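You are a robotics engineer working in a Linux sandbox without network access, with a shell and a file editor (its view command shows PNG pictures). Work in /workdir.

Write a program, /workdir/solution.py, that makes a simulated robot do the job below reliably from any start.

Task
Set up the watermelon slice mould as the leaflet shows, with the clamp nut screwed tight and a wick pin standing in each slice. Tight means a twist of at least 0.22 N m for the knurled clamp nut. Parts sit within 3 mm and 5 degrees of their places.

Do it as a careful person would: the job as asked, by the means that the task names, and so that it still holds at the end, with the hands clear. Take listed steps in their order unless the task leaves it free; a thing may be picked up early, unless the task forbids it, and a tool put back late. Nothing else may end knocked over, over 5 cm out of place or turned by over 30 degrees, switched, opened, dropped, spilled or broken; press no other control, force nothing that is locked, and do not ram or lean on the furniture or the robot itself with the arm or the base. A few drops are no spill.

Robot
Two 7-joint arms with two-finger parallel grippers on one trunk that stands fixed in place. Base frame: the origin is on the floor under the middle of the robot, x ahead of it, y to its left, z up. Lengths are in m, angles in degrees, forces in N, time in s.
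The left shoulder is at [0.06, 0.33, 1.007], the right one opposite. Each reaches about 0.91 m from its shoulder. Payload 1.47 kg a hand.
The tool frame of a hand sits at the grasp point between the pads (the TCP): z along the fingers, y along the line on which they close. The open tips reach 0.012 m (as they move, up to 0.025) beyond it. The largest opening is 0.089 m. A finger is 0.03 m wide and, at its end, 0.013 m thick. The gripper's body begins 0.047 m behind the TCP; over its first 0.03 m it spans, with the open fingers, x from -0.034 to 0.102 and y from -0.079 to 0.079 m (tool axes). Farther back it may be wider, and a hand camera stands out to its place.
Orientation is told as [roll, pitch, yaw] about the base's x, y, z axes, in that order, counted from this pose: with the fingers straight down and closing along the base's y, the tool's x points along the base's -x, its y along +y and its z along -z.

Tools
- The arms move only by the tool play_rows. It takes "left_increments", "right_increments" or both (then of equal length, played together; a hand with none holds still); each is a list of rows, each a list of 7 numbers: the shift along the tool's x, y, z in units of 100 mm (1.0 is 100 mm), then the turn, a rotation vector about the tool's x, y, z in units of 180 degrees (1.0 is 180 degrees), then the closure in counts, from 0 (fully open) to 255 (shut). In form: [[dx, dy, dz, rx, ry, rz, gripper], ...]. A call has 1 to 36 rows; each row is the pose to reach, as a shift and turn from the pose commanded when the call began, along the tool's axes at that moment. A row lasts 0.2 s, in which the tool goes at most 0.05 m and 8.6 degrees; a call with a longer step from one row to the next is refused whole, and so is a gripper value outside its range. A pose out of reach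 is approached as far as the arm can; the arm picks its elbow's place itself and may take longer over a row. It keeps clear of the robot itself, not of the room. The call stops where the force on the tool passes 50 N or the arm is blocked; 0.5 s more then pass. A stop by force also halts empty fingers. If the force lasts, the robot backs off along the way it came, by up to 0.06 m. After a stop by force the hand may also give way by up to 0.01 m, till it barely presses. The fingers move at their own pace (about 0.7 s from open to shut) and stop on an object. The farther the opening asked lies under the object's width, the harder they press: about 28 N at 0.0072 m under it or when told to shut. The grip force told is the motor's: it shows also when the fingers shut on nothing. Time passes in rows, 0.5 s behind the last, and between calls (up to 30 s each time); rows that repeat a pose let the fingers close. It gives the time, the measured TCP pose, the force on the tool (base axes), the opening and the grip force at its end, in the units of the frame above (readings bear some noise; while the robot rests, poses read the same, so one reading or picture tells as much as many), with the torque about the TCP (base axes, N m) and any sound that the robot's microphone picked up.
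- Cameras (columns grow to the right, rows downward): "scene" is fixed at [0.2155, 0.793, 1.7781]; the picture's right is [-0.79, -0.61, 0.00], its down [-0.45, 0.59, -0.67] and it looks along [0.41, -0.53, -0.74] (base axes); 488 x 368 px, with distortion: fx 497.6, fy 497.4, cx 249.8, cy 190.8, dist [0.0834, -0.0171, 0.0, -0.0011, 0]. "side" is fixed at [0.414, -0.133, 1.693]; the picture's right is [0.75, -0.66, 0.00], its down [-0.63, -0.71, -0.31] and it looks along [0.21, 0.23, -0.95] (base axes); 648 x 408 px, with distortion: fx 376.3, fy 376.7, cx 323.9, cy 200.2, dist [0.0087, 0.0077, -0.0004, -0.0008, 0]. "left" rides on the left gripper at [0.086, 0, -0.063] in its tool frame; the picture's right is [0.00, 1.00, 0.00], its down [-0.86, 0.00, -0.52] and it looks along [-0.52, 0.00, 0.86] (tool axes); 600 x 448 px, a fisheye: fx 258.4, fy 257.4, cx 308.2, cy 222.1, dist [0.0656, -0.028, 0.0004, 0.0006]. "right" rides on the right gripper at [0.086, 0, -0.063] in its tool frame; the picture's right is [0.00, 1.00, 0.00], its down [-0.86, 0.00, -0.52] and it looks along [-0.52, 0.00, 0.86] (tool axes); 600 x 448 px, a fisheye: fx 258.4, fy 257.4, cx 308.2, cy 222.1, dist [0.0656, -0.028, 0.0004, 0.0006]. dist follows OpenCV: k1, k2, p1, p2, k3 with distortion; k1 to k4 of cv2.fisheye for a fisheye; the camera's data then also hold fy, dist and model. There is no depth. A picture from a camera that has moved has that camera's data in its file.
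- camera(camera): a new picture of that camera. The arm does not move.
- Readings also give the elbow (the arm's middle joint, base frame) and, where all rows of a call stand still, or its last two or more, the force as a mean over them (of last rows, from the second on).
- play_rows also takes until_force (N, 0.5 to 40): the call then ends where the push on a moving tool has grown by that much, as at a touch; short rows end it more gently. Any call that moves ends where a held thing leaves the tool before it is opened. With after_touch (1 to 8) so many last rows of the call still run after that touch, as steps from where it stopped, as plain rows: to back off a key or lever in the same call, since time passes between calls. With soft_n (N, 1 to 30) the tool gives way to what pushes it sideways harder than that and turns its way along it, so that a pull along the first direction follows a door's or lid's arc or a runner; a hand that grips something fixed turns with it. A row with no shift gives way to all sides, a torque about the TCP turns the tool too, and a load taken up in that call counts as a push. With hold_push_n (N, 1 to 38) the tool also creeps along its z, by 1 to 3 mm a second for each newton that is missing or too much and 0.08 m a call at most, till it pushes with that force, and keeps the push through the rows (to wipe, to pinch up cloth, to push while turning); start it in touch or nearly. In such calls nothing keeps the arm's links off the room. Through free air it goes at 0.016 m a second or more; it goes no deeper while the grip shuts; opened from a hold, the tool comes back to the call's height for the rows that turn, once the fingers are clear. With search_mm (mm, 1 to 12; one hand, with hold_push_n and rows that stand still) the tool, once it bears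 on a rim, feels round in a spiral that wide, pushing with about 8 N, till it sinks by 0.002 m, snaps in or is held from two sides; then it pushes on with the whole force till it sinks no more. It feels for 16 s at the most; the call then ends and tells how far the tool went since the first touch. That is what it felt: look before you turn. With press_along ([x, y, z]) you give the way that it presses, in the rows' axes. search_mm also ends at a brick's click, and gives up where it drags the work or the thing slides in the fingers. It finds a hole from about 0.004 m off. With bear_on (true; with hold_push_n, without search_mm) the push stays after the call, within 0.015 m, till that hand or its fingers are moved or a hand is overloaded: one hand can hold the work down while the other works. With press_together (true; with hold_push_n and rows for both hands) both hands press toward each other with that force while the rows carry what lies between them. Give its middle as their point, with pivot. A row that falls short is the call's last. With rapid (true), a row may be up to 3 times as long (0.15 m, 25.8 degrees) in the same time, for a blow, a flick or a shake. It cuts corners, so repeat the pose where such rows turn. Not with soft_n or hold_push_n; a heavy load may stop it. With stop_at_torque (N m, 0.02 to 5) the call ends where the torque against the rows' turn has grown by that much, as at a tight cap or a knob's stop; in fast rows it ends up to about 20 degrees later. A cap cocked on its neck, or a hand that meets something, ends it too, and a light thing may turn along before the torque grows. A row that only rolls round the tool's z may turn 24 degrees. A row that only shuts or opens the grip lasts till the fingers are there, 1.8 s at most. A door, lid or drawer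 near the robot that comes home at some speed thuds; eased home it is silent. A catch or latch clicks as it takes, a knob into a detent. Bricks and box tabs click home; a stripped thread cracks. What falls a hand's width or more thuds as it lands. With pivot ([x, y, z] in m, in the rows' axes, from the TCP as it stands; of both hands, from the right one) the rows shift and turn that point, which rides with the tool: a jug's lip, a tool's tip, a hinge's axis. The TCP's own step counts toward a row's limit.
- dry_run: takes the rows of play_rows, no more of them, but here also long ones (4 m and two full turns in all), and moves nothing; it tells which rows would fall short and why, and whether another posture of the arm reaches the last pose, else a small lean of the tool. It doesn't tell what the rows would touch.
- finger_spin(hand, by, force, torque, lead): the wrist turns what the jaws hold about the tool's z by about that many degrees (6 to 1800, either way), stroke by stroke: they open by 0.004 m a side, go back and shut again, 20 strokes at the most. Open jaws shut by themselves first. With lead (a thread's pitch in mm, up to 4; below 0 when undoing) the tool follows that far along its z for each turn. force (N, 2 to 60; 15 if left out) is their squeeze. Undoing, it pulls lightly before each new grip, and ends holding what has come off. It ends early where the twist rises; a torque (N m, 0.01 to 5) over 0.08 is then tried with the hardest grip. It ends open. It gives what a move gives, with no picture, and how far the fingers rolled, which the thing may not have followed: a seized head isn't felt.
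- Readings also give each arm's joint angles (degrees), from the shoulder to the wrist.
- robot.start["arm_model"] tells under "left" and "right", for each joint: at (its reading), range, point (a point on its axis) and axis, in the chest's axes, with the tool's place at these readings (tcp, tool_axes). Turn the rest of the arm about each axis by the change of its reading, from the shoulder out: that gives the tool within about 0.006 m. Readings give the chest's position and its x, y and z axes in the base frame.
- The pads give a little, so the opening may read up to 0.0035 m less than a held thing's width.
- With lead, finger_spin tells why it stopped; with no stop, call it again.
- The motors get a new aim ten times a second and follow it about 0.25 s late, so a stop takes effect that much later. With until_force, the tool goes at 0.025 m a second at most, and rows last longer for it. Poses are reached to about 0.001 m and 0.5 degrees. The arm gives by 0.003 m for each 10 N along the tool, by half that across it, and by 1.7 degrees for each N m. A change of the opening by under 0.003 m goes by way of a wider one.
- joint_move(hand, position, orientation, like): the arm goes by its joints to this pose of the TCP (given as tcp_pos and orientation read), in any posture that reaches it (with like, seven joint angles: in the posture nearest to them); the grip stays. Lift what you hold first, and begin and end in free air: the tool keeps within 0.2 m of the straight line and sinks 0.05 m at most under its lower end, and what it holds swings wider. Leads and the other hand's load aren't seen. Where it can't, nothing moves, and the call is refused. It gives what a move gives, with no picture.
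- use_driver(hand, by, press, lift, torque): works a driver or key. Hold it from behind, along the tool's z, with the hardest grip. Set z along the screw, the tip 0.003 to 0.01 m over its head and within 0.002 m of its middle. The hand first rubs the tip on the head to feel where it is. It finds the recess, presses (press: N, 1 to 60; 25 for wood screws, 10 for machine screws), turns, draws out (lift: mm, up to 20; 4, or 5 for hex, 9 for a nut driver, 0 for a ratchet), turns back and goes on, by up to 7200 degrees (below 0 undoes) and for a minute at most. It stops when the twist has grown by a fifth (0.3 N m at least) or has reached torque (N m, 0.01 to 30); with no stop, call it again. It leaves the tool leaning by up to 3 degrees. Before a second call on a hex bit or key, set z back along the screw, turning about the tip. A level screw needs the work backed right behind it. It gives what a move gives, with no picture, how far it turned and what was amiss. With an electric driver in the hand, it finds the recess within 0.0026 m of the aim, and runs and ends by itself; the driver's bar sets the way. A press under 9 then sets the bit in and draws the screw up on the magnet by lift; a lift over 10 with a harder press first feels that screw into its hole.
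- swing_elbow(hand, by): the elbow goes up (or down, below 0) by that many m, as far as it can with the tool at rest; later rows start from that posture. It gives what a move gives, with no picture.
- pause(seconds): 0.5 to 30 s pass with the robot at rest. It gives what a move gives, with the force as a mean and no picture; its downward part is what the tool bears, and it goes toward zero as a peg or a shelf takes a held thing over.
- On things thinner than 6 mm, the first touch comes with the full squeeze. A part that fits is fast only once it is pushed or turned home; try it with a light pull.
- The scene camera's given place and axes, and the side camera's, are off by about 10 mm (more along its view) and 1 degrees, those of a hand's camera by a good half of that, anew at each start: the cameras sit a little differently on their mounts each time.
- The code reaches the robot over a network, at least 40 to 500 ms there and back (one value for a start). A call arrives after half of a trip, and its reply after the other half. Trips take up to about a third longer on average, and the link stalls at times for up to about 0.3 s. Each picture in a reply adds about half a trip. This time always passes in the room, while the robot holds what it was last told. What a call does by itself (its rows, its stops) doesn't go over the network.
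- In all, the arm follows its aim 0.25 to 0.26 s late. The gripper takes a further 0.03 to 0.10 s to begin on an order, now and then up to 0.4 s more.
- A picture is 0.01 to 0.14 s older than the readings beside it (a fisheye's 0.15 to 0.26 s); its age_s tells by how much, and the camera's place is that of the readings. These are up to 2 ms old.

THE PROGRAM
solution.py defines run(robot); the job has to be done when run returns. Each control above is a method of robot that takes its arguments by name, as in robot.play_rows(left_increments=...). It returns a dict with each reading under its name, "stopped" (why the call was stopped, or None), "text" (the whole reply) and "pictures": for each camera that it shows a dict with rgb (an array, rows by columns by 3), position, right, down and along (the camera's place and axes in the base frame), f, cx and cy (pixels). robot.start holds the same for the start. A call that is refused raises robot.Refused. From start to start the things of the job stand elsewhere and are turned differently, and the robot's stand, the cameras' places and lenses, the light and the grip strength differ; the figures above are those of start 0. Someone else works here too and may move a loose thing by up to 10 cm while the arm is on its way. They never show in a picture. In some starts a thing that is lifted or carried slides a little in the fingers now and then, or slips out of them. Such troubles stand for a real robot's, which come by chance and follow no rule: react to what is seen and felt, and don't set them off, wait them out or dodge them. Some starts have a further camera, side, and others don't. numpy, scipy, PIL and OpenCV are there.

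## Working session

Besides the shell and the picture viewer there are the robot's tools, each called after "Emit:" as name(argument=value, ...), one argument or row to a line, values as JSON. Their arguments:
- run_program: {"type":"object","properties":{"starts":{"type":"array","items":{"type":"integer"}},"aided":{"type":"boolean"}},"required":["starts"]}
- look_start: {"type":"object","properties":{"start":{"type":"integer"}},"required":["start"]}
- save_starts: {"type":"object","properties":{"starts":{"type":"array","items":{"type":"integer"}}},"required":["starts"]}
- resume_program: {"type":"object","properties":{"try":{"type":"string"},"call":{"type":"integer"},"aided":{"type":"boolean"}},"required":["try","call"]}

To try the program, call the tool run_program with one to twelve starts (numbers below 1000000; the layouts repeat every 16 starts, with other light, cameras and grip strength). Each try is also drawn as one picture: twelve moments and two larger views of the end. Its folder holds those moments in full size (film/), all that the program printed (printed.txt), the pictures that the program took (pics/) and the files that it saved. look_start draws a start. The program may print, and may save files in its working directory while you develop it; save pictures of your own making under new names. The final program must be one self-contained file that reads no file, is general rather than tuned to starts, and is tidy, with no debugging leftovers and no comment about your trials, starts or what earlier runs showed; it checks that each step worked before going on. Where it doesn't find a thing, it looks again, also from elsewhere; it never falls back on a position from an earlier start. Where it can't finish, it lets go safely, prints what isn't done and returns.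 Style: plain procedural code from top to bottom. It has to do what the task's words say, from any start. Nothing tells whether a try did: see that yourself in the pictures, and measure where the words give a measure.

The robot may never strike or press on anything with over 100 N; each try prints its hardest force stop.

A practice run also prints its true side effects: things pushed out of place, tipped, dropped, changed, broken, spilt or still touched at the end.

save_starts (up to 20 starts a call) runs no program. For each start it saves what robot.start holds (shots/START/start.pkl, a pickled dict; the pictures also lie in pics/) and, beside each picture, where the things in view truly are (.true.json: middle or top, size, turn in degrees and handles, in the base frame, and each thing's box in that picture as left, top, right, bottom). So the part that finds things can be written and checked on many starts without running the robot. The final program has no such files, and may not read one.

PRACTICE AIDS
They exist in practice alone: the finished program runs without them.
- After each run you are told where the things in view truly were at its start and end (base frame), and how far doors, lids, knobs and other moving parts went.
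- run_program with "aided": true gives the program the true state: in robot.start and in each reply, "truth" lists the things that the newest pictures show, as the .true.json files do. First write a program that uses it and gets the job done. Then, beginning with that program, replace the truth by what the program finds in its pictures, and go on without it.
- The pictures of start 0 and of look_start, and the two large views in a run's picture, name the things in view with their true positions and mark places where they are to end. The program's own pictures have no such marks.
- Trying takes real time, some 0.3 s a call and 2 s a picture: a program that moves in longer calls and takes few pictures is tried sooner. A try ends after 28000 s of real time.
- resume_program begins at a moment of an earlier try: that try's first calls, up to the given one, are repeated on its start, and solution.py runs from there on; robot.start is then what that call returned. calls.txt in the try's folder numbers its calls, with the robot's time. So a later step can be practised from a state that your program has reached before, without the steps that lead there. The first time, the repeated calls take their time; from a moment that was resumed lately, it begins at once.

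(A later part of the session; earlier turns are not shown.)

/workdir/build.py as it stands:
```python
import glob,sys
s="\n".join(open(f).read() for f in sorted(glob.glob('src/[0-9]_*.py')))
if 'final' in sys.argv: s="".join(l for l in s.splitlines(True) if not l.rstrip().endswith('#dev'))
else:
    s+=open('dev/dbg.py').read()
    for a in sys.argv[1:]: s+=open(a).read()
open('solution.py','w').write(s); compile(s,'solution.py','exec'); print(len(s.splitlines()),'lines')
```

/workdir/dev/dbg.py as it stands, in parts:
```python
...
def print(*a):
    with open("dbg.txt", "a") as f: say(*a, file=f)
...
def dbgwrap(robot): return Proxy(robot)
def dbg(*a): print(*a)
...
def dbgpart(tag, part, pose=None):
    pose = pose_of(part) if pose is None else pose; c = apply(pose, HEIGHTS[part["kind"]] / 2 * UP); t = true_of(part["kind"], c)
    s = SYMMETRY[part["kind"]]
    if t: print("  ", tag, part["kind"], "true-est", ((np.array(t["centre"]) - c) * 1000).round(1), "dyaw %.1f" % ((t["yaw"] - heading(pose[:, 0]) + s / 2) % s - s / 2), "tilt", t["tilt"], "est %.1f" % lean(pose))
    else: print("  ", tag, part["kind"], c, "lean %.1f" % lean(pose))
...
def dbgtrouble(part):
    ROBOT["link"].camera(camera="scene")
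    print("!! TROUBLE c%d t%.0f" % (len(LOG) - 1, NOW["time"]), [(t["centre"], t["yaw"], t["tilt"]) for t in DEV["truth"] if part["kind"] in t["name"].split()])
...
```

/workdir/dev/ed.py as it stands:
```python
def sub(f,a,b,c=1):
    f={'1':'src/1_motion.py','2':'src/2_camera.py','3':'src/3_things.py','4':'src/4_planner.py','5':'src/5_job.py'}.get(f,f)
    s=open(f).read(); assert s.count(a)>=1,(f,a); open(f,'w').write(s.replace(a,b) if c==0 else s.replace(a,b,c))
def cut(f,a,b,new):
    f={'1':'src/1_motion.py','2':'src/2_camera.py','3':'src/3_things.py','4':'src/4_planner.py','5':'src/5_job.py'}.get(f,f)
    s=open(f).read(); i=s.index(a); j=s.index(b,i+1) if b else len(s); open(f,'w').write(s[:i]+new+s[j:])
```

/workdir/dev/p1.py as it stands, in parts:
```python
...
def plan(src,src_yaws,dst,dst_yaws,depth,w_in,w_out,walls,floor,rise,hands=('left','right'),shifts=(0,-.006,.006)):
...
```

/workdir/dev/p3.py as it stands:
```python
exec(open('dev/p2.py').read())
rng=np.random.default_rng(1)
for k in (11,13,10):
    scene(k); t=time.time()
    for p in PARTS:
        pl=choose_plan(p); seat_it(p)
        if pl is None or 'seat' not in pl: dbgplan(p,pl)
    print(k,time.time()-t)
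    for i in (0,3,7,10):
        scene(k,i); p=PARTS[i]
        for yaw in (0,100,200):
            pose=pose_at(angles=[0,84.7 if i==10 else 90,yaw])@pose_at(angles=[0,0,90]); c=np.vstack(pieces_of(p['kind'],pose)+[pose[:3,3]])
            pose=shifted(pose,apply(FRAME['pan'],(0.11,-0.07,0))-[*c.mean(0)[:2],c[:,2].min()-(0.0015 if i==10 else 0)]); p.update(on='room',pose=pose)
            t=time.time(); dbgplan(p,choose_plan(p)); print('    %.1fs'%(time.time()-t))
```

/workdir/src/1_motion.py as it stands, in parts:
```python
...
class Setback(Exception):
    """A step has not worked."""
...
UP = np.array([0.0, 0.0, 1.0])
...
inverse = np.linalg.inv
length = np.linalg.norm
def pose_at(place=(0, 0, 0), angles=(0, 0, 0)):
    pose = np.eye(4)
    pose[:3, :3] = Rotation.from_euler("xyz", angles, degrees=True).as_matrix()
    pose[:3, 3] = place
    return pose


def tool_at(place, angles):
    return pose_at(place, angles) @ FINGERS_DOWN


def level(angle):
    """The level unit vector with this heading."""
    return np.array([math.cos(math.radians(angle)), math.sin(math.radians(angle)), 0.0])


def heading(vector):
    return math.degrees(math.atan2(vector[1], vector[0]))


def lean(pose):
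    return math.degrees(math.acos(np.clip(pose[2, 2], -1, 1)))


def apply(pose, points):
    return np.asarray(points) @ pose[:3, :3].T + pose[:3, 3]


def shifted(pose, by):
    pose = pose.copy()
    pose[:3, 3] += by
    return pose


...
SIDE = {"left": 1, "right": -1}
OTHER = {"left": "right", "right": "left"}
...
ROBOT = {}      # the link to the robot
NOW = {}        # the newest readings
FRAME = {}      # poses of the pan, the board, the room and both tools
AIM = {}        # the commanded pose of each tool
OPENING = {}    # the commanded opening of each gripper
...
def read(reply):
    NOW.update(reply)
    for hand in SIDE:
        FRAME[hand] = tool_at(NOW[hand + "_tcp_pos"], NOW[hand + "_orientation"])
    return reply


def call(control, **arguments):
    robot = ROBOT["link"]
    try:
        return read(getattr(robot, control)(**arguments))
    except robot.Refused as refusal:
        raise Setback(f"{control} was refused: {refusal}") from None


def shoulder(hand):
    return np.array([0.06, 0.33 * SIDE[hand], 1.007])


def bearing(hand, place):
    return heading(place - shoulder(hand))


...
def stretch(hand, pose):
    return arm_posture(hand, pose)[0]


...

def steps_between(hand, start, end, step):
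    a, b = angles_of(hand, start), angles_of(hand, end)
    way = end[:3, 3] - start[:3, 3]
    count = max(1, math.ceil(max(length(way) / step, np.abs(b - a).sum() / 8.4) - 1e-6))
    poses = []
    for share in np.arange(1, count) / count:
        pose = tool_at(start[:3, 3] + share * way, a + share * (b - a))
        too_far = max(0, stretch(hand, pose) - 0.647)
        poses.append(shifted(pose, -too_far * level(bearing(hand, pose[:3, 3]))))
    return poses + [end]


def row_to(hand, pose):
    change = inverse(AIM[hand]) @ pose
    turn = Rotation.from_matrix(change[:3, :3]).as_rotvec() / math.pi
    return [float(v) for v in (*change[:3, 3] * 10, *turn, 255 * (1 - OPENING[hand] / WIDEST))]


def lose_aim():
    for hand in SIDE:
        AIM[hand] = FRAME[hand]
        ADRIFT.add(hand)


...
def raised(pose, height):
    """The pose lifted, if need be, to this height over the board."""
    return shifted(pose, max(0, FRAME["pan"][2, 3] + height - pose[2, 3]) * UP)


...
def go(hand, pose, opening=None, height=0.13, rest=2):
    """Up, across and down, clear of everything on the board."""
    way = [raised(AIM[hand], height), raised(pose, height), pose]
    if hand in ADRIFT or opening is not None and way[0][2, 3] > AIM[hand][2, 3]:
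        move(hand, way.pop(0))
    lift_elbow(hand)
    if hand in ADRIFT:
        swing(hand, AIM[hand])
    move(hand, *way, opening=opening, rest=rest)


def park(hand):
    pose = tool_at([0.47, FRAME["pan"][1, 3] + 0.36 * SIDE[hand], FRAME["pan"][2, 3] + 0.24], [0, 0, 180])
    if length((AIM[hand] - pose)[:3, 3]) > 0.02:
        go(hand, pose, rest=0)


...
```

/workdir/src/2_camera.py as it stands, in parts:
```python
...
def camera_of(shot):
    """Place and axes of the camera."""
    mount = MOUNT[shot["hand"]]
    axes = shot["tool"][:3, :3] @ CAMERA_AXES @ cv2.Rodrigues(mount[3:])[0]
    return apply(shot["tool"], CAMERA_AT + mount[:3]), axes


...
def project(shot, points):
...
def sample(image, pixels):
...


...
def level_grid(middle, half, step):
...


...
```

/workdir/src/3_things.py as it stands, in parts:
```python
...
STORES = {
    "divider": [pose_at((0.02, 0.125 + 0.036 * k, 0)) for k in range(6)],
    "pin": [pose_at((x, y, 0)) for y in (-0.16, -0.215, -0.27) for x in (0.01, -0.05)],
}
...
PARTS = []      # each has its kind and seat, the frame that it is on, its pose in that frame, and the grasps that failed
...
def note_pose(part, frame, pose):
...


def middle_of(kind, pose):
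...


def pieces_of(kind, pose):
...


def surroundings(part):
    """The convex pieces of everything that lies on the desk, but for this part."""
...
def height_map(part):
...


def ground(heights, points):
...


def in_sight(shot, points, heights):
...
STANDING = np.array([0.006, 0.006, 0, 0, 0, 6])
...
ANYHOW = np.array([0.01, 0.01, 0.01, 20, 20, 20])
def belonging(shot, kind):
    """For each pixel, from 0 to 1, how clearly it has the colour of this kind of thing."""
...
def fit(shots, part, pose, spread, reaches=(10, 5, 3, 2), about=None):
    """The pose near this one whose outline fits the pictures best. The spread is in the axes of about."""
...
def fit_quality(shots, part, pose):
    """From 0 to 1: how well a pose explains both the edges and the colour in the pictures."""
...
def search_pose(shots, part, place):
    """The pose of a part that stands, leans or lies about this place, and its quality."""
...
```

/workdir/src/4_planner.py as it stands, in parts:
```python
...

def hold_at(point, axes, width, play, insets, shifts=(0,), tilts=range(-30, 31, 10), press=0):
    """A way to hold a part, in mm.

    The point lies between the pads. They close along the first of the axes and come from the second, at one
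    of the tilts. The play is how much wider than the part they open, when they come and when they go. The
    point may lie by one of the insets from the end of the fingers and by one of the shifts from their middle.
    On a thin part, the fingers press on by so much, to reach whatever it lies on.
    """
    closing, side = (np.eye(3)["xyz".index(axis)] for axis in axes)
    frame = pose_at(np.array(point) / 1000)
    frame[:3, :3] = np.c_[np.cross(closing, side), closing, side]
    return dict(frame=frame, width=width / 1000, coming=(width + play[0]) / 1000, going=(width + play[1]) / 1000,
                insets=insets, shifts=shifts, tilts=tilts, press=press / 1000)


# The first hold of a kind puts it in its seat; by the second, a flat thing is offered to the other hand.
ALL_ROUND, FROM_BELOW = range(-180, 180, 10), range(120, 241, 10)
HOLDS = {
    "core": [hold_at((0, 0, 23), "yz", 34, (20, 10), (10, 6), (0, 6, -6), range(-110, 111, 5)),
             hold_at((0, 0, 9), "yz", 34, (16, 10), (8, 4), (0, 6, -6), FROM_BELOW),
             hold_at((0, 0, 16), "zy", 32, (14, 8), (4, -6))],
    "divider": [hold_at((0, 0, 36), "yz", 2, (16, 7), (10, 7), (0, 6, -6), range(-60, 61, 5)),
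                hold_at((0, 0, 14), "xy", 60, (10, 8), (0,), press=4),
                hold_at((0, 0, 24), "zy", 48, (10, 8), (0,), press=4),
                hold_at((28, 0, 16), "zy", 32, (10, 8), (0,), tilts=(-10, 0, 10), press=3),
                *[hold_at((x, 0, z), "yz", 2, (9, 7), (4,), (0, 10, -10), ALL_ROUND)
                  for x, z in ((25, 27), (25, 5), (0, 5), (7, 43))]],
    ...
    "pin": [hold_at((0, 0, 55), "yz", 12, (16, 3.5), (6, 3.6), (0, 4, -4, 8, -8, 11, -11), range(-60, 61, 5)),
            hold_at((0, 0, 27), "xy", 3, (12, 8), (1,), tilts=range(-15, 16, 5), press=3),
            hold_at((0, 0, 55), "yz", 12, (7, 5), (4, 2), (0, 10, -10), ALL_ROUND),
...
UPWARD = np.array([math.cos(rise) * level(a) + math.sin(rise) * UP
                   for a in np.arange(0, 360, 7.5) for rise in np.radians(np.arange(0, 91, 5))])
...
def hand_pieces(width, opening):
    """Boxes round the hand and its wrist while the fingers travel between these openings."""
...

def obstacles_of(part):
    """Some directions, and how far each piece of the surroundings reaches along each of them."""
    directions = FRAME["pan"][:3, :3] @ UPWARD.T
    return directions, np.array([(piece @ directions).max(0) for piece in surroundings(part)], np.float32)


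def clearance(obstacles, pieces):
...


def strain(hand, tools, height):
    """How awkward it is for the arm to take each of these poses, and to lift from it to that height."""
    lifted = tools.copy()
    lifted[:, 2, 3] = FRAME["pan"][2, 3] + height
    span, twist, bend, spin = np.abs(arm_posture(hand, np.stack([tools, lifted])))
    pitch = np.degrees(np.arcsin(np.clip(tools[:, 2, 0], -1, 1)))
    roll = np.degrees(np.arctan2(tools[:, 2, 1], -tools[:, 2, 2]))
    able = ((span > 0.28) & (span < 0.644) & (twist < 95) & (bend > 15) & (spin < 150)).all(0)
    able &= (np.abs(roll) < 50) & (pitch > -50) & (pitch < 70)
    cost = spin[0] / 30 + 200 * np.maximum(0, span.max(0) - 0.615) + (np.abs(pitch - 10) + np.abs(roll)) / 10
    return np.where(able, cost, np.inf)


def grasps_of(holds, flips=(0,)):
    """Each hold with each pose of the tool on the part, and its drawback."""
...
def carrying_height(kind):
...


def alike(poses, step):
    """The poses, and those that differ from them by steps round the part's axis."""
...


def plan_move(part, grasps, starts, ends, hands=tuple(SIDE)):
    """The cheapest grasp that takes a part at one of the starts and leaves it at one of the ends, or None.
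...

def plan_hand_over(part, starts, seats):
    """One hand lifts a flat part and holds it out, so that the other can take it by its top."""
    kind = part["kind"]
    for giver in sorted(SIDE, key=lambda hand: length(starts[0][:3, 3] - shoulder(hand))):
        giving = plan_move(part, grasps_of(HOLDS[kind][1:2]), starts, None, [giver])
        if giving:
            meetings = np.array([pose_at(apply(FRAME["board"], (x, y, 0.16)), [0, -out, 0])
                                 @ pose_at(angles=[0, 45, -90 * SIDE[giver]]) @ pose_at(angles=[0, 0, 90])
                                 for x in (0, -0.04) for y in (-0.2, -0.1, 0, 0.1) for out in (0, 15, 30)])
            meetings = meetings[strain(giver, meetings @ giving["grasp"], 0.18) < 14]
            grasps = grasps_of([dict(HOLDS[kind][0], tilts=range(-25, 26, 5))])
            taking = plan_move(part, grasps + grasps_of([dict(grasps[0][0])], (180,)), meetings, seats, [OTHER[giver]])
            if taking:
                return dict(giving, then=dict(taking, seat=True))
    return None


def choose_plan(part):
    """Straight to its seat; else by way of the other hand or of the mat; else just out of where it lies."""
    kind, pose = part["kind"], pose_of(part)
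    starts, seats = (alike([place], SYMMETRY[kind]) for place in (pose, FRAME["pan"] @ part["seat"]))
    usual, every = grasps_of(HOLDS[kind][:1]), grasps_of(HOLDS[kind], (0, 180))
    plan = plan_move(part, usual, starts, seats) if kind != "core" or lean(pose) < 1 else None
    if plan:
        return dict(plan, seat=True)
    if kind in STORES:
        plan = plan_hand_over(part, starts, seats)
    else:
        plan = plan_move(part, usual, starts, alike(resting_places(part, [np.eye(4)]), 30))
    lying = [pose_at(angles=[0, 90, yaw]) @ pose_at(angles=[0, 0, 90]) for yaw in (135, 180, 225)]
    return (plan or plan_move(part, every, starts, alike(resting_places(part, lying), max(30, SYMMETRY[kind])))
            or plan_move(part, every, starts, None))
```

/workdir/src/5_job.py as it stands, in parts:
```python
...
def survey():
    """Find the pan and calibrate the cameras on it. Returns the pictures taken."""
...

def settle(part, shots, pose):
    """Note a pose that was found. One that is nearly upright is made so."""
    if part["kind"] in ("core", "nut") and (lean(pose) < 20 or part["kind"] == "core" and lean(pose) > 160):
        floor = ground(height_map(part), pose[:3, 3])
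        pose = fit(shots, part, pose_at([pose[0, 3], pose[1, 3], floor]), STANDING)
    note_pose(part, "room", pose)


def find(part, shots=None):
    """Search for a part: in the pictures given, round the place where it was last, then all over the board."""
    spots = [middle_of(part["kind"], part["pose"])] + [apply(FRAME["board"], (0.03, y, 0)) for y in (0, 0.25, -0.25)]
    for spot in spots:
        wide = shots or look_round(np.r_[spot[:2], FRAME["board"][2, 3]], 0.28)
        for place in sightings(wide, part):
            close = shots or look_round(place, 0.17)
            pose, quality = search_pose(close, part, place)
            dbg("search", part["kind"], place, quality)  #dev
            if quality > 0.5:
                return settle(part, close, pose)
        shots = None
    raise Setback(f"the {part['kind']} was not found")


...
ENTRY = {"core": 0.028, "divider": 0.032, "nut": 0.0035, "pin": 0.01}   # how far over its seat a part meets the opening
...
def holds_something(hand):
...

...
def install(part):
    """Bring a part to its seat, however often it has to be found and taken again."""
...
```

```bash
cd /workdir && python3 - <<'E'
exec(open('dev/ed.py').read())
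sub('4','''                hold_at((0, 0, 14), "xy", 60, (10, 8), (0,), press=4),
                hold_at((0, 0, 24), "zy", 48, (10, 8), (0,), press=4),
                hold_at((28, 0, 16), "zy", 32, (10, 8), (0,), tilts=(-10, 0, 10), press=3),
''','''                hold_at((0, 0, 16), "xy", 60, (9, 8), (0,), CORNERS, press=4),
                hold_at((0, 0, 24), "zy", 48, (9, 8), (0,), CORNERS, press=4),
                hold_at((28, 0, 16), "zy", 32, (9, 8), (0,), tilts=(-10, 0, 10), press=3),
''')
sub('4','''hold_at((0, 0, 27), "xy", 3, (12, 8), (1,), tilts=range(-15, 16, 5), press=3),''','''hold_at((0, 0, 24), "xy", 3, (9, 8), (1,), (0, 8, -8, 14, -14), range(-40, 41, 5), press=3),''')
sub('4','''tilts=range(-30, 31, 10), press=0''','''tilts=range(-35, 36, 5), press=0''')
sub('4','''# The first hold of a kind puts it in its seat; by the second, a flat thing is offered to the other hand.
ALL_ROUND, FROM_BELOW = range(-180, 180, 10), range(120, 241, 10)
''','''ALL_ROUND, FROM_BELOW, CORNERS = range(-180, 180, 10), range(120, 241, 10), (0, 15, -15)
# The first hold of each kind is the one that puts it in its seat.
''')
sub('4','''    able = ((span > 0.28) & (span < 0.644) & (twist < 95) & (bend > 15) & (spin < 150)).all(0)
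''','''    able = ((span > 0.28) & (span < [[0.642], [0.655]]) & (twist < 95) & (bend > 15) & (spin < 150)).all(0)
''')
sub('4','''def obstacles_of(part):
    """Some directions, and how far each piece of the surroundings reaches along each of them."""
    directions = FRAME["pan"][:3, :3] @ UPWARD.T
    return directions, np.array([(piece @ directions).max(0) for piece in surroundings(part)], np.float32)
''','''def obstacle(pieces, directions):
    """The directions, and how far each piece reaches along each of them."""
    return directions, np.array([(piece @ directions).max(0) for piece in pieces], np.float32)


def obstacles_of(part):
    return obstacle(surroundings(part), FRAME["pan"][:3, :3] @ UPWARD.T)
''')
cut('4','def plan_hand_over','def choose_plan','''def meeting_place(tools):
    """A pose of a part in which both hands, with these poses on it, can hold it over the board; or None."""
    left, right = (-tools[hand][:3, 2] for hand in SIDE)
    between = np.eye(4)
    between[:3, :3] = [axis / (length(axis) + 1e-9) for axis in (np.cross(left, right), left - right, left + right)]
    between[:3, 3] = -between[:3, :3] @ (0.03 * UP)
    poses = np.array([pose_at(apply(FRAME["board"], (x, y, 0.17)), [0, -out, yaw]) @ between for x in (0, -0.04)
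                      for y in (-0.2, -0.1, 0, 0.1) for out in (0, 15, 30) for yaw in (-25, 0, 25)])
    costs = sum(strain(hand, poses @ tools[hand], 0.19) for hand in SIDE)
    return poses[costs.argmin()] if costs.min() < 30 and abs(left @ right) < 0.7 else None


def plan_hand_over(part, grasps, starts, seats):
    """One hand lifts a part and holds it out, so that the other can take it by its top."""
    for giver in sorted(SIDE, key=lambda hand: length(starts[0][:3, 3] - shoulder(hand))):
        taking = plan_move(part, grasps_of(HOLDS[part["kind"]][:1]), None, seats, [OTHER[giver]])
        if taking is None:
            continue
        tools = [turn @ taking["grasp"] for turn in alike([np.eye(4)], 180)]
        taker = obstacle([apply(tool, piece) for tool in tools
                          for piece in hand_pieces(taking["hold"]["width"], taking["hold"]["coming"])],
                         np.r_[UPWARD, -UPWARD][::3].T)
        options = [(hold, grasp, cost) for hold, grasp, cost in grasps
                   if clearance(taker, apply(grasp, hand_pieces(hold["width"], hold["going"]))) > 0.003]
        while giving := plan_move(part, options, starts, None, [giver]):
            for turn, tool in zip(alike([np.eye(4)], 180), tools):
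                meeting = meeting_place({giver: giving["grasp"], OTHER[giver]: tool})
                if meeting is not None:
                    return dict(giving, then=dict(taking, grasp=tool, start=meeting, end=taking["end"] @ turn, seat=True))
            options = [option for option in options if length(option[1] - giving["grasp"]) > 0.4]
    return None


''')
sub('4','plan = plan_hand_over(part, starts, seats)','plan = plan_hand_over(part, every, starts, seats)')
sub('1','''def steps_between(hand, start, end, step):''','''def drawn_in(hand, pose):
    """The pose, shifted toward the shoulder as far as the reach of the arm demands."""
    return shifted(pose, -max(0, stretch(hand, pose) - 0.645) * level(bearing(hand, pose[:3, 3])))


def steps_between(hand, start, end, step):''')
cut('1','''    poses = []
    for share in np.arange(1, count)''','def row_to','''    return [drawn_in(hand, tool_at(start[:3, 3] + share * way, a + share * (b - a)))
            for share in np.arange(1, count) / count] + [end]


''')
sub('1','way = [raised(AIM[hand], height), raised(pose, height), pose]','way = [drawn_in(hand, raised(AIM[hand], height)), drawn_in(hand, raised(pose, height)), pose]')
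open('src/3_things.py','a').write('''

def shaft_scores(shots, part, head, ways):
    """From 0 to 1: how clearly the pictures show a thin shaft that runs from the head in each direction."""
    heights, score, weight = height_map(part), 0, 12
    points = head + ways[:, None] * np.linspace(0.008, 0.054, 24)[:, None]
    for shot in shots:
        image = np.log(cv2.GaussianBlur(shot["rgb"], (0, 0), 0.6) + 15)
        across = np.cross(ways[:, None], points - camera_of(shot)[0])
        across *= 0.003 / (length(across, axis=2, keepdims=True) + 1e-9)
        left, middle, right = (sample(image, project(shot, points + side * across)) for side in (-1, 0, 1))
        ridge = length(middle - (left + right) / 2, axis=2) - length(left - right, axis=2) / 2
        seen = in_sight(shot, points, heights) & (sample(belonging(shot, "pin"), project(shot, points)) < 0.5)
        score, weight = score + (np.tanh(ridge / 0.3) * seen).sum(1), weight + seen.sum(1)
    return score / weight * (points[:, -1, 2] > ground(heights, points[:, -1]) - 0.001)


def search_pin(shots, part, place):
    """The pose of a pin whose head is about this place, and its quality."""
    pose = pose_at(place - 0.0545 * UP)
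    ways = np.array([-pose_at(angles=[0, tilt, yaw])[:3, 2] for tilt in range(1, 180, 3)
                     for yaw in np.arange(0, 360, 3 / math.sin(math.radians(tilt)))])
    for _ in range(3):
        pose = fit(shots, part, pose, ANYHOW * [1, 1, 1, 0, 0, 0])
        head = middle_of("pin", pose)
        scores = shaft_scores(shots, part, head, ways)
        way = ways[scores.argmax()]
        pose = pose_at(head + 0.0545 * way, [0, math.degrees(math.acos(-way[2])), heading(-way)])
        ways = way + level_grid(np.zeros(3), 0.1, 0.008).reshape(-1, 3) @ pose[:3, :3].T
        ways /= length(ways, axis=1, keepdims=True)
    dbg("  pin", scores.max(), fit_quality(shots, part, pose))  #dev
    return pose, min(2.5 * scores.max(), 1.5 * fit_quality(shots, part, pose))
''')
sub('5','pose, quality = search_pose(close, part, place)','pose, quality = (search_pin if part["kind"] == "pin" else search_pose)(close, part, place)')
cut('5','def settle(part','def find(','''def settle(part, shots, pose):
    """Note a pose that was found. A part that stands on its end, or lies on its face, is set quite level."""
    kind = part["kind"]
    floor = ground(height_map(part), np.vstack([pose[:3, 3], *pieces_of(kind, pose)])).max()
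    if kind == "core" and lean(pose) > 160:
        pose = pose @ pose_at(0.032 * UP, [180, 0, 0])
    if kind in ("core", "nut") and lean(pose) < 20 and abs(pose[2, 3] - floor) < 0.006:
        pose = fit(shots, part, pose_at([*pose[:2, 3], floor]), STANDING)
    if kind == "divider" and abs(pose[2, 1]) > 0.996 and abs(middle_of(kind, pose)[2] - floor) < 0.0035:
        pose = pose_at([*pose[:2, 3], floor + 0.001], [0, 90, heading(pose[:, 2])]) @ pose_at(angles=[0, 0, 90])
        pose = fit(shots, part, pose, STANDING, about=pose_at(middle_of(kind, pose)))
    note_pose(part, "room", pose)
    dbgpart("found", part)  #dev


''')
E
cat > dev/x4.py <<'E'

# ---- deliberate drops
put_in0=put_in; CHANCE=dict(core=0.7,nut=0.7,divider=0.5,pin=0.5); TRIED=set()
def put_in(part,plan):
    rng=DEV["rng"]; hand,kind=plan["hand"],part["kind"]
    if id(part) not in TRIED:
        TRIED.add(id(part))
        if rng.random()<CHANCE[kind]:
            end=shifted(plan["end"]@inverse(part["pose"]),(ENTRY[kind]+0.022)*UP); h=carrying_height(kind); poses=[AIM[hand]]
            for w in (drawn_in(hand,raised(AIM[hand],h)),drawn_in(hand,raised(end,h)),end): poses+=steps_between(hand,poses[-1],w,0.04)
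            n=int(rng.integers(1,len(poses))); rows=[row_to(hand,p) for p in poses[1:n+1]]; OPENING[hand]=plan["hold"]["coming"]+0.006
            rest=(poses[n+1:]+poses[-1:]*2)[:2]; rest=[raised(p,poses[n][2,3]-FRAME["pan"][2,3]) for p in rest]
            call("play_rows",**{hand+"_increments":rows+[row_to(hand,p) for p in rest]}); lose_aim(); call("pause",seconds=1.0)
            print("DROP",kind,n,len(poses)); raise Setback("dropped")
    put_in0(part,plan)
def run0(robot):
    robot = dbgwrap(robot)
    ROBOT["link"], FRAME["room"] = robot, np.eye(4)
    read(robot.start); DEV["rng"]=np.random.default_rng(int(abs(NOW["left_elbow"][0]*1e4+NOW["right_elbow"][1]*1e5)))
    PARTS[:] = [dict(kind=kind, seat=seat, failed=[], on="board" if kind in STORES else None,
                     pose=STORES[kind][i] if kind in STORES else np.eye(4))
                for kind in SEATS for i, seat in enumerate(SEATS[kind])]
    shots = survey()
    for part in PARTS:
        if part["on"] is None: find(part, shots)
    for part in PARTS:
        try: install(part); print("RESULT ok",part["kind"],len(part["failed"]))
        except Setback as e:
            print("RESULT FAIL",part["kind"],e); dbgtrouble(part)
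            if part["kind"]=="core" or any(holds_something(h) for h in SIDE): break
    for h in SIDE: park(h)
E
sed -i 's/print("!! TROUBLE c%d t%.0f" % (len(LOG) - 1, NOW\["time"\]), .*/print("!! TROUBLE c%d t%.0f" % (len(LOG) - 1, NOW["time"]), [((apply(inverse(FRAME["board"]), np.array(t["centre"])) * 1000).round().astype(int).tolist(), t["yaw"], t["tilt"]) for t in DEV["truth"] if part["kind"] in t["name"].split() and (t["tilt"] > 9 or part["kind"] in ("core", "nut"))])/' dev/dbg.py
python3 dev/p3.py 2>&1 | cut -c1-170; python3 build.py dev/x4.py
```

```text
11 12.899365663528442
PLAN core 0 c0 t0 NONE [[0.0, -0.0, 1.0, 0.829], [1.0, 0.0, 0.0, 0.01], [-0.0, 1.0, 0.0, 0.756]]
    1.6s
PLAN core 0 c0 t0 NONE [[-0.985, -0.0, -0.174, 0.848], [-0.174, -0.0, 0.985, -0.005], [-0.0, 1.0, 0.0, 0.756]]
    1.9s
PLAN core 0 c0 t0 NONE [[0.342, 0.0, -0.94, 0.86], [-0.94, -0.0, -0.342, 0.015], [-0.0, 1.0, 0.0, 0.756]]
    1.6s
PLAN divider 3 c0 t0 NONE [[0.0, -0.0, 1.0, 0.819], [1.0, 0.0, 0.0, 0.01], [-0.0, 1.0, 0.0, 0.74]]
    3.2s
PLAN divider 3 c0 t0 NONE [[-0.985, -0.0, -0.174, 0.85], [-0.174, -0.0, 0.985, -0.016], [-0.0, 1.0, 0.0, 0.74]]
    3.5s
PLAN divider 3 c0 t0 NONE [[0.342, 0.0, -0.94, 0.87], [-0.94, -0.0, -0.342, 0.019], [-0.0, 1.0, 0.0, 0.74]]
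    3.0s
PLAN nut 7 c0 t0 NONE [[0.0, -0.0, 1.0, 0.831], [1.0, 0.0, 0.0, 0.01], [-0.0, 1.0, 0.0, 0.758]]
    1.7s
PLAN nut 7 c0 t0 NONE [[-0.985, -0.0, -0.174, 0.847], [-0.174, -0.0, 0.985, -0.004], [-0.0, 1.0, 0.0, 0.758]]
    2.4s
PLAN nut 7 c0 t0 right mat hold [ 0.  0. 30.] [-18.  34. 190.] [ -0.  35. 180.] [-6. 20.] [0.858 0.015 0.758] lean 90 (array([ 0.854, -0.12 ,  0.758]), 90)
    1.8s
PLAN pin 10 c0 t0 NONE [[0.0, -0.092, 0.996, 0.792], [1.0, 0.0, 0.0, 0.01], [-0.0, 0.996, 0.092, 0.742]]
    6.7s
PLAN pin 10 c0 t0 NONE [[-0.985, 0.016, -0.173, 0.854], [-0.174, -0.091, 0.981, -0.042], [-0.0, 0.996, 0.092, 0.742]]
    6.6s
PLAN pin 10 c0 t0 NONE [[0.342, 0.087, -0.936, 0.895], [-0.94, 0.032, -0.341, 0.028], [-0.0, 0.996, 0.092, 0.742]]
    7.3s
13 18.078685760498047
PLAN core 0 c0 t0 left mat hold [ 0.  0. 16.] [-0. 15. 90.] [ -0.  15. 225.] [ 0. 21.] [0.729 0.06  0.756] lean 90 (array([0.766, 0.319, 0.756]), 90)
    1.2s
PLAN core 0 c0 t0 left mat hold [ 0.  0. 16.] [ -0.  10. 190.] [ -0.  10. 225.] [ 0. 21.] [0.748 0.045 0.756] lean 90 (array([0.766, 0.319, 0.756]), 90)
    1.2s
PLAN core 0 c0 t0 left mat hold [ 0.  0. 16.] [  0.  10. 110.] [  0.  10. 135.] [ 0. 21.] [0.76  0.065 0.756] lean 90 (array([0.776, 0.221, 0.756]), 90)
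    1.6s
PLAN divider 3 c0 t0 left mat hold [ 0.  0. 16.] [  0.  15. 180.] [  0.  15. 315.] [-15.  21.] [0.719 0.06  0.74 ] lean 90 (array([0.581, 0.339, 0.74 ]), 90)
    2.7s
PLAN divider 3 c0 t0 left over hold [ 0.  0. 16.] [ -0.  20. 100.] - [-15.  21.] [0.75  0.034 0.74 ] lean 90 
   then right seat hold [ 0.  0. 36.] [ 35.   4. 329.] [  0.  20. 210.] [ 0. 15.] [0.611 0.24  0.885] lean 38 
    0.7s
PLAN divider 3 c0 t0 left over hold [ 0.  0. 16.] [ -0.  15. 200.] - [-15.  21.] [0.77  0.069 0.74 ] lean 90 
   then right seat hold [ 0.  0. 36.] [ 38.   3. 331.] [  0.  20. 210.] [ 0. 15.] [0.611 0.241 0.886] lean 41 
    0.8s
PLAN nut 7 c0 t0 left mat hold [ 0.  0. 30.] [  0.  15. 180.] [ 0. 15. 45.] [ 0. 17.] [0.731 0.06  0.758] lean 90 (array([0.582, 0.262, 0.758]), 90)
    1.6s
PLAN nut 7 c0 t0 left mat hold [ 0.  0. 19.] [ -0.   5. 190.] [ -0.   5. 225.] [-0. 20.] [0.747 0.046 0.758] lean 90 (array([0.767, 0.318, 0.758]), 90)
    2.7s
PLAN nut 7 c0 t0 left seat hold [ 0.  0. 30.] [ 16. -24.  13.] [ 0. 65. 90.] [ 6. 20.] [0.758 0.065 0.758] lean 90 
    1.0s
PLAN pin 10 c0 t0 left mat hold [ 0.  0. 24.] [  0.  10. 180.] [ 0.  5. 45.] [-14.  24.] [0.692 0.06  0.742] lean 85 (array([0.598, 0.043, 0.745]), 90)
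    8.0s
PLAN pin 10 c0 t0 left mat hold [ 0.  0. 24.] [ -0.  30. 100.] [ -0.  35. 135.] [-14.  24.] [0.754 0.008 0.742] lean 85 (array([ 0.758, -0.093,  0.745]), 90)
    9.4s
PLAN pin 10 c0 t0 left over hold [ 0.  0. 24.] [ -0.  15. 200.] - [-8. 24.] [0.795 0.078 0.742] lean 85 
   then right seat hold [ 0.  0. 55.] [ 36.   5. 328.] [  0.  25. 210.] [-8. 19.] [0.612 0.238 0.886] lean 40 
    3.0s
10 18.905089855194092
PLAN core 0 c0 t0 right mat hold [ 0.  0. 16.] [  0.  10. 270.] [  0.  10. 135.] [ 0. 21.] [ 0.729 -0.14   0.756] lean 90 (array([ 0.746, -0.259,  0.756]), 90)
    1.0s
PLAN core 0 c0 t0 right mat hold [ 0.  0. 16.] [ -0.  10. 190.] [ -0.  10. 225.] [ 0. 21.] [ 0.748 -0.155  0.756] lean 90 (array([0.581, 0.139, 0.756]), 90)
    1.5s
PLAN core 0 c0 t0 right mat hold [ 0.  0. 16.] [ -0.  10. 290.] [ -0.  10. 225.] [ 0. 21.] [ 0.76  -0.135  0.756] lean 90 (array([0.581, 0.139, 0.756]), 90)
    1.8s
PLAN divider 3 c0 t0 right mat hold [ 0.  0. 16.] [  0.   0. 180.] [  0.   0. 315.] [ 0. 21.] [ 0.719 -0.14   0.74 ] lean 90 (array([0.581, 0.039, 0.74 ]), 90)
    2.7s
PLAN divider 3 c0 t0 right over hold [ 0.  0. 16.] [ -0.  -0. 100.] - [ 0. 21.] [ 0.75  -0.166  0.74 ] lean 90 
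   then left seat hold [ 0.  0. 36.] [ 45.  15. 180.] [  0.  20. 210.] [ 0. 15.] [ 0.59  -0.29   0.887] lean 43 
    1.0s
PLAN divider 3 c0 t0 right over hold [ 0.  0. 16.] [ -0.  15. 200.] - [-15.  21.] [ 0.77  -0.131  0.74 ] lean 90 
   then left seat hold [ 0.  0. 36.] [ 37.  18. 176.] [  0.  20. 210.] [ 0. 15.] [ 0.591 -0.287  0.884] lean 35 
    0.8s
PLAN nut 7 c0 t0 right mat hold [ 0.  0. 30.] [  0.  10. 180.] [  0.  10. 315.] [ 0. 17.] [ 0.731 -0.14   0.758] lean 90 (array([0.582, 0.038, 0.758]), 90)
    1.1s
PLAN nut 7 c0 t0 right mat hold [ 0.  0. 19.] [ -0.   5. 190.] [ -0.   5. 225.] [-0. 20.] [ 0.747 -0.154  0.758] lean 90 (array([0.582, 0.138, 0.758]), 90)
    2.8s
PLAN nut 7 c0 t0 right mat hold [ 0.  0. 19.] [ -0.  -5. 290.] [ -0.  10. 225.] [ 0. 20.] [ 0.758 -0.135  0.758] lean 90 (array([0.582, 0.138, 0.758]), 90)
    2.9s
PLAN pin 10 c0 t0 right mat hold [ 0.  0. 24.] [  0.   5. 180.] [  0.   0. 315.] [-8. 24.] [ 0.692 -0.14   0.742] lean 85 (array([0.593, 0.027, 0.745]), 90)
    8.7s
PLAN pin 10 c0 t0 right over hold [ 0.  0. 24.] [ -0.  -0. 100.] - [-0. 24.] [ 0.754 -0.192  0.742] lean 85 
   then left seat hold [ 0.  0. 55.] [ 42.  16. 179.] [  0.  15. 150.] [-4. 19.] [ 0.593 -0.289  0.886] lean 41 
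    2.4s
PLAN pin 10 c0 t0 right over hold [ 0.  0. 24.] [ -0.  15. 200.] - [-8. 24.] [ 0.795 -0.122  0.742] lean 85 
   then left seat hold [ 0.  0. 55.] [ 34.  18. 175.] [  0.  15. 150.] [-4. 19.] [ 0.594 -0.186  0.884] lean 33 
    2.5s
1562 lines
```

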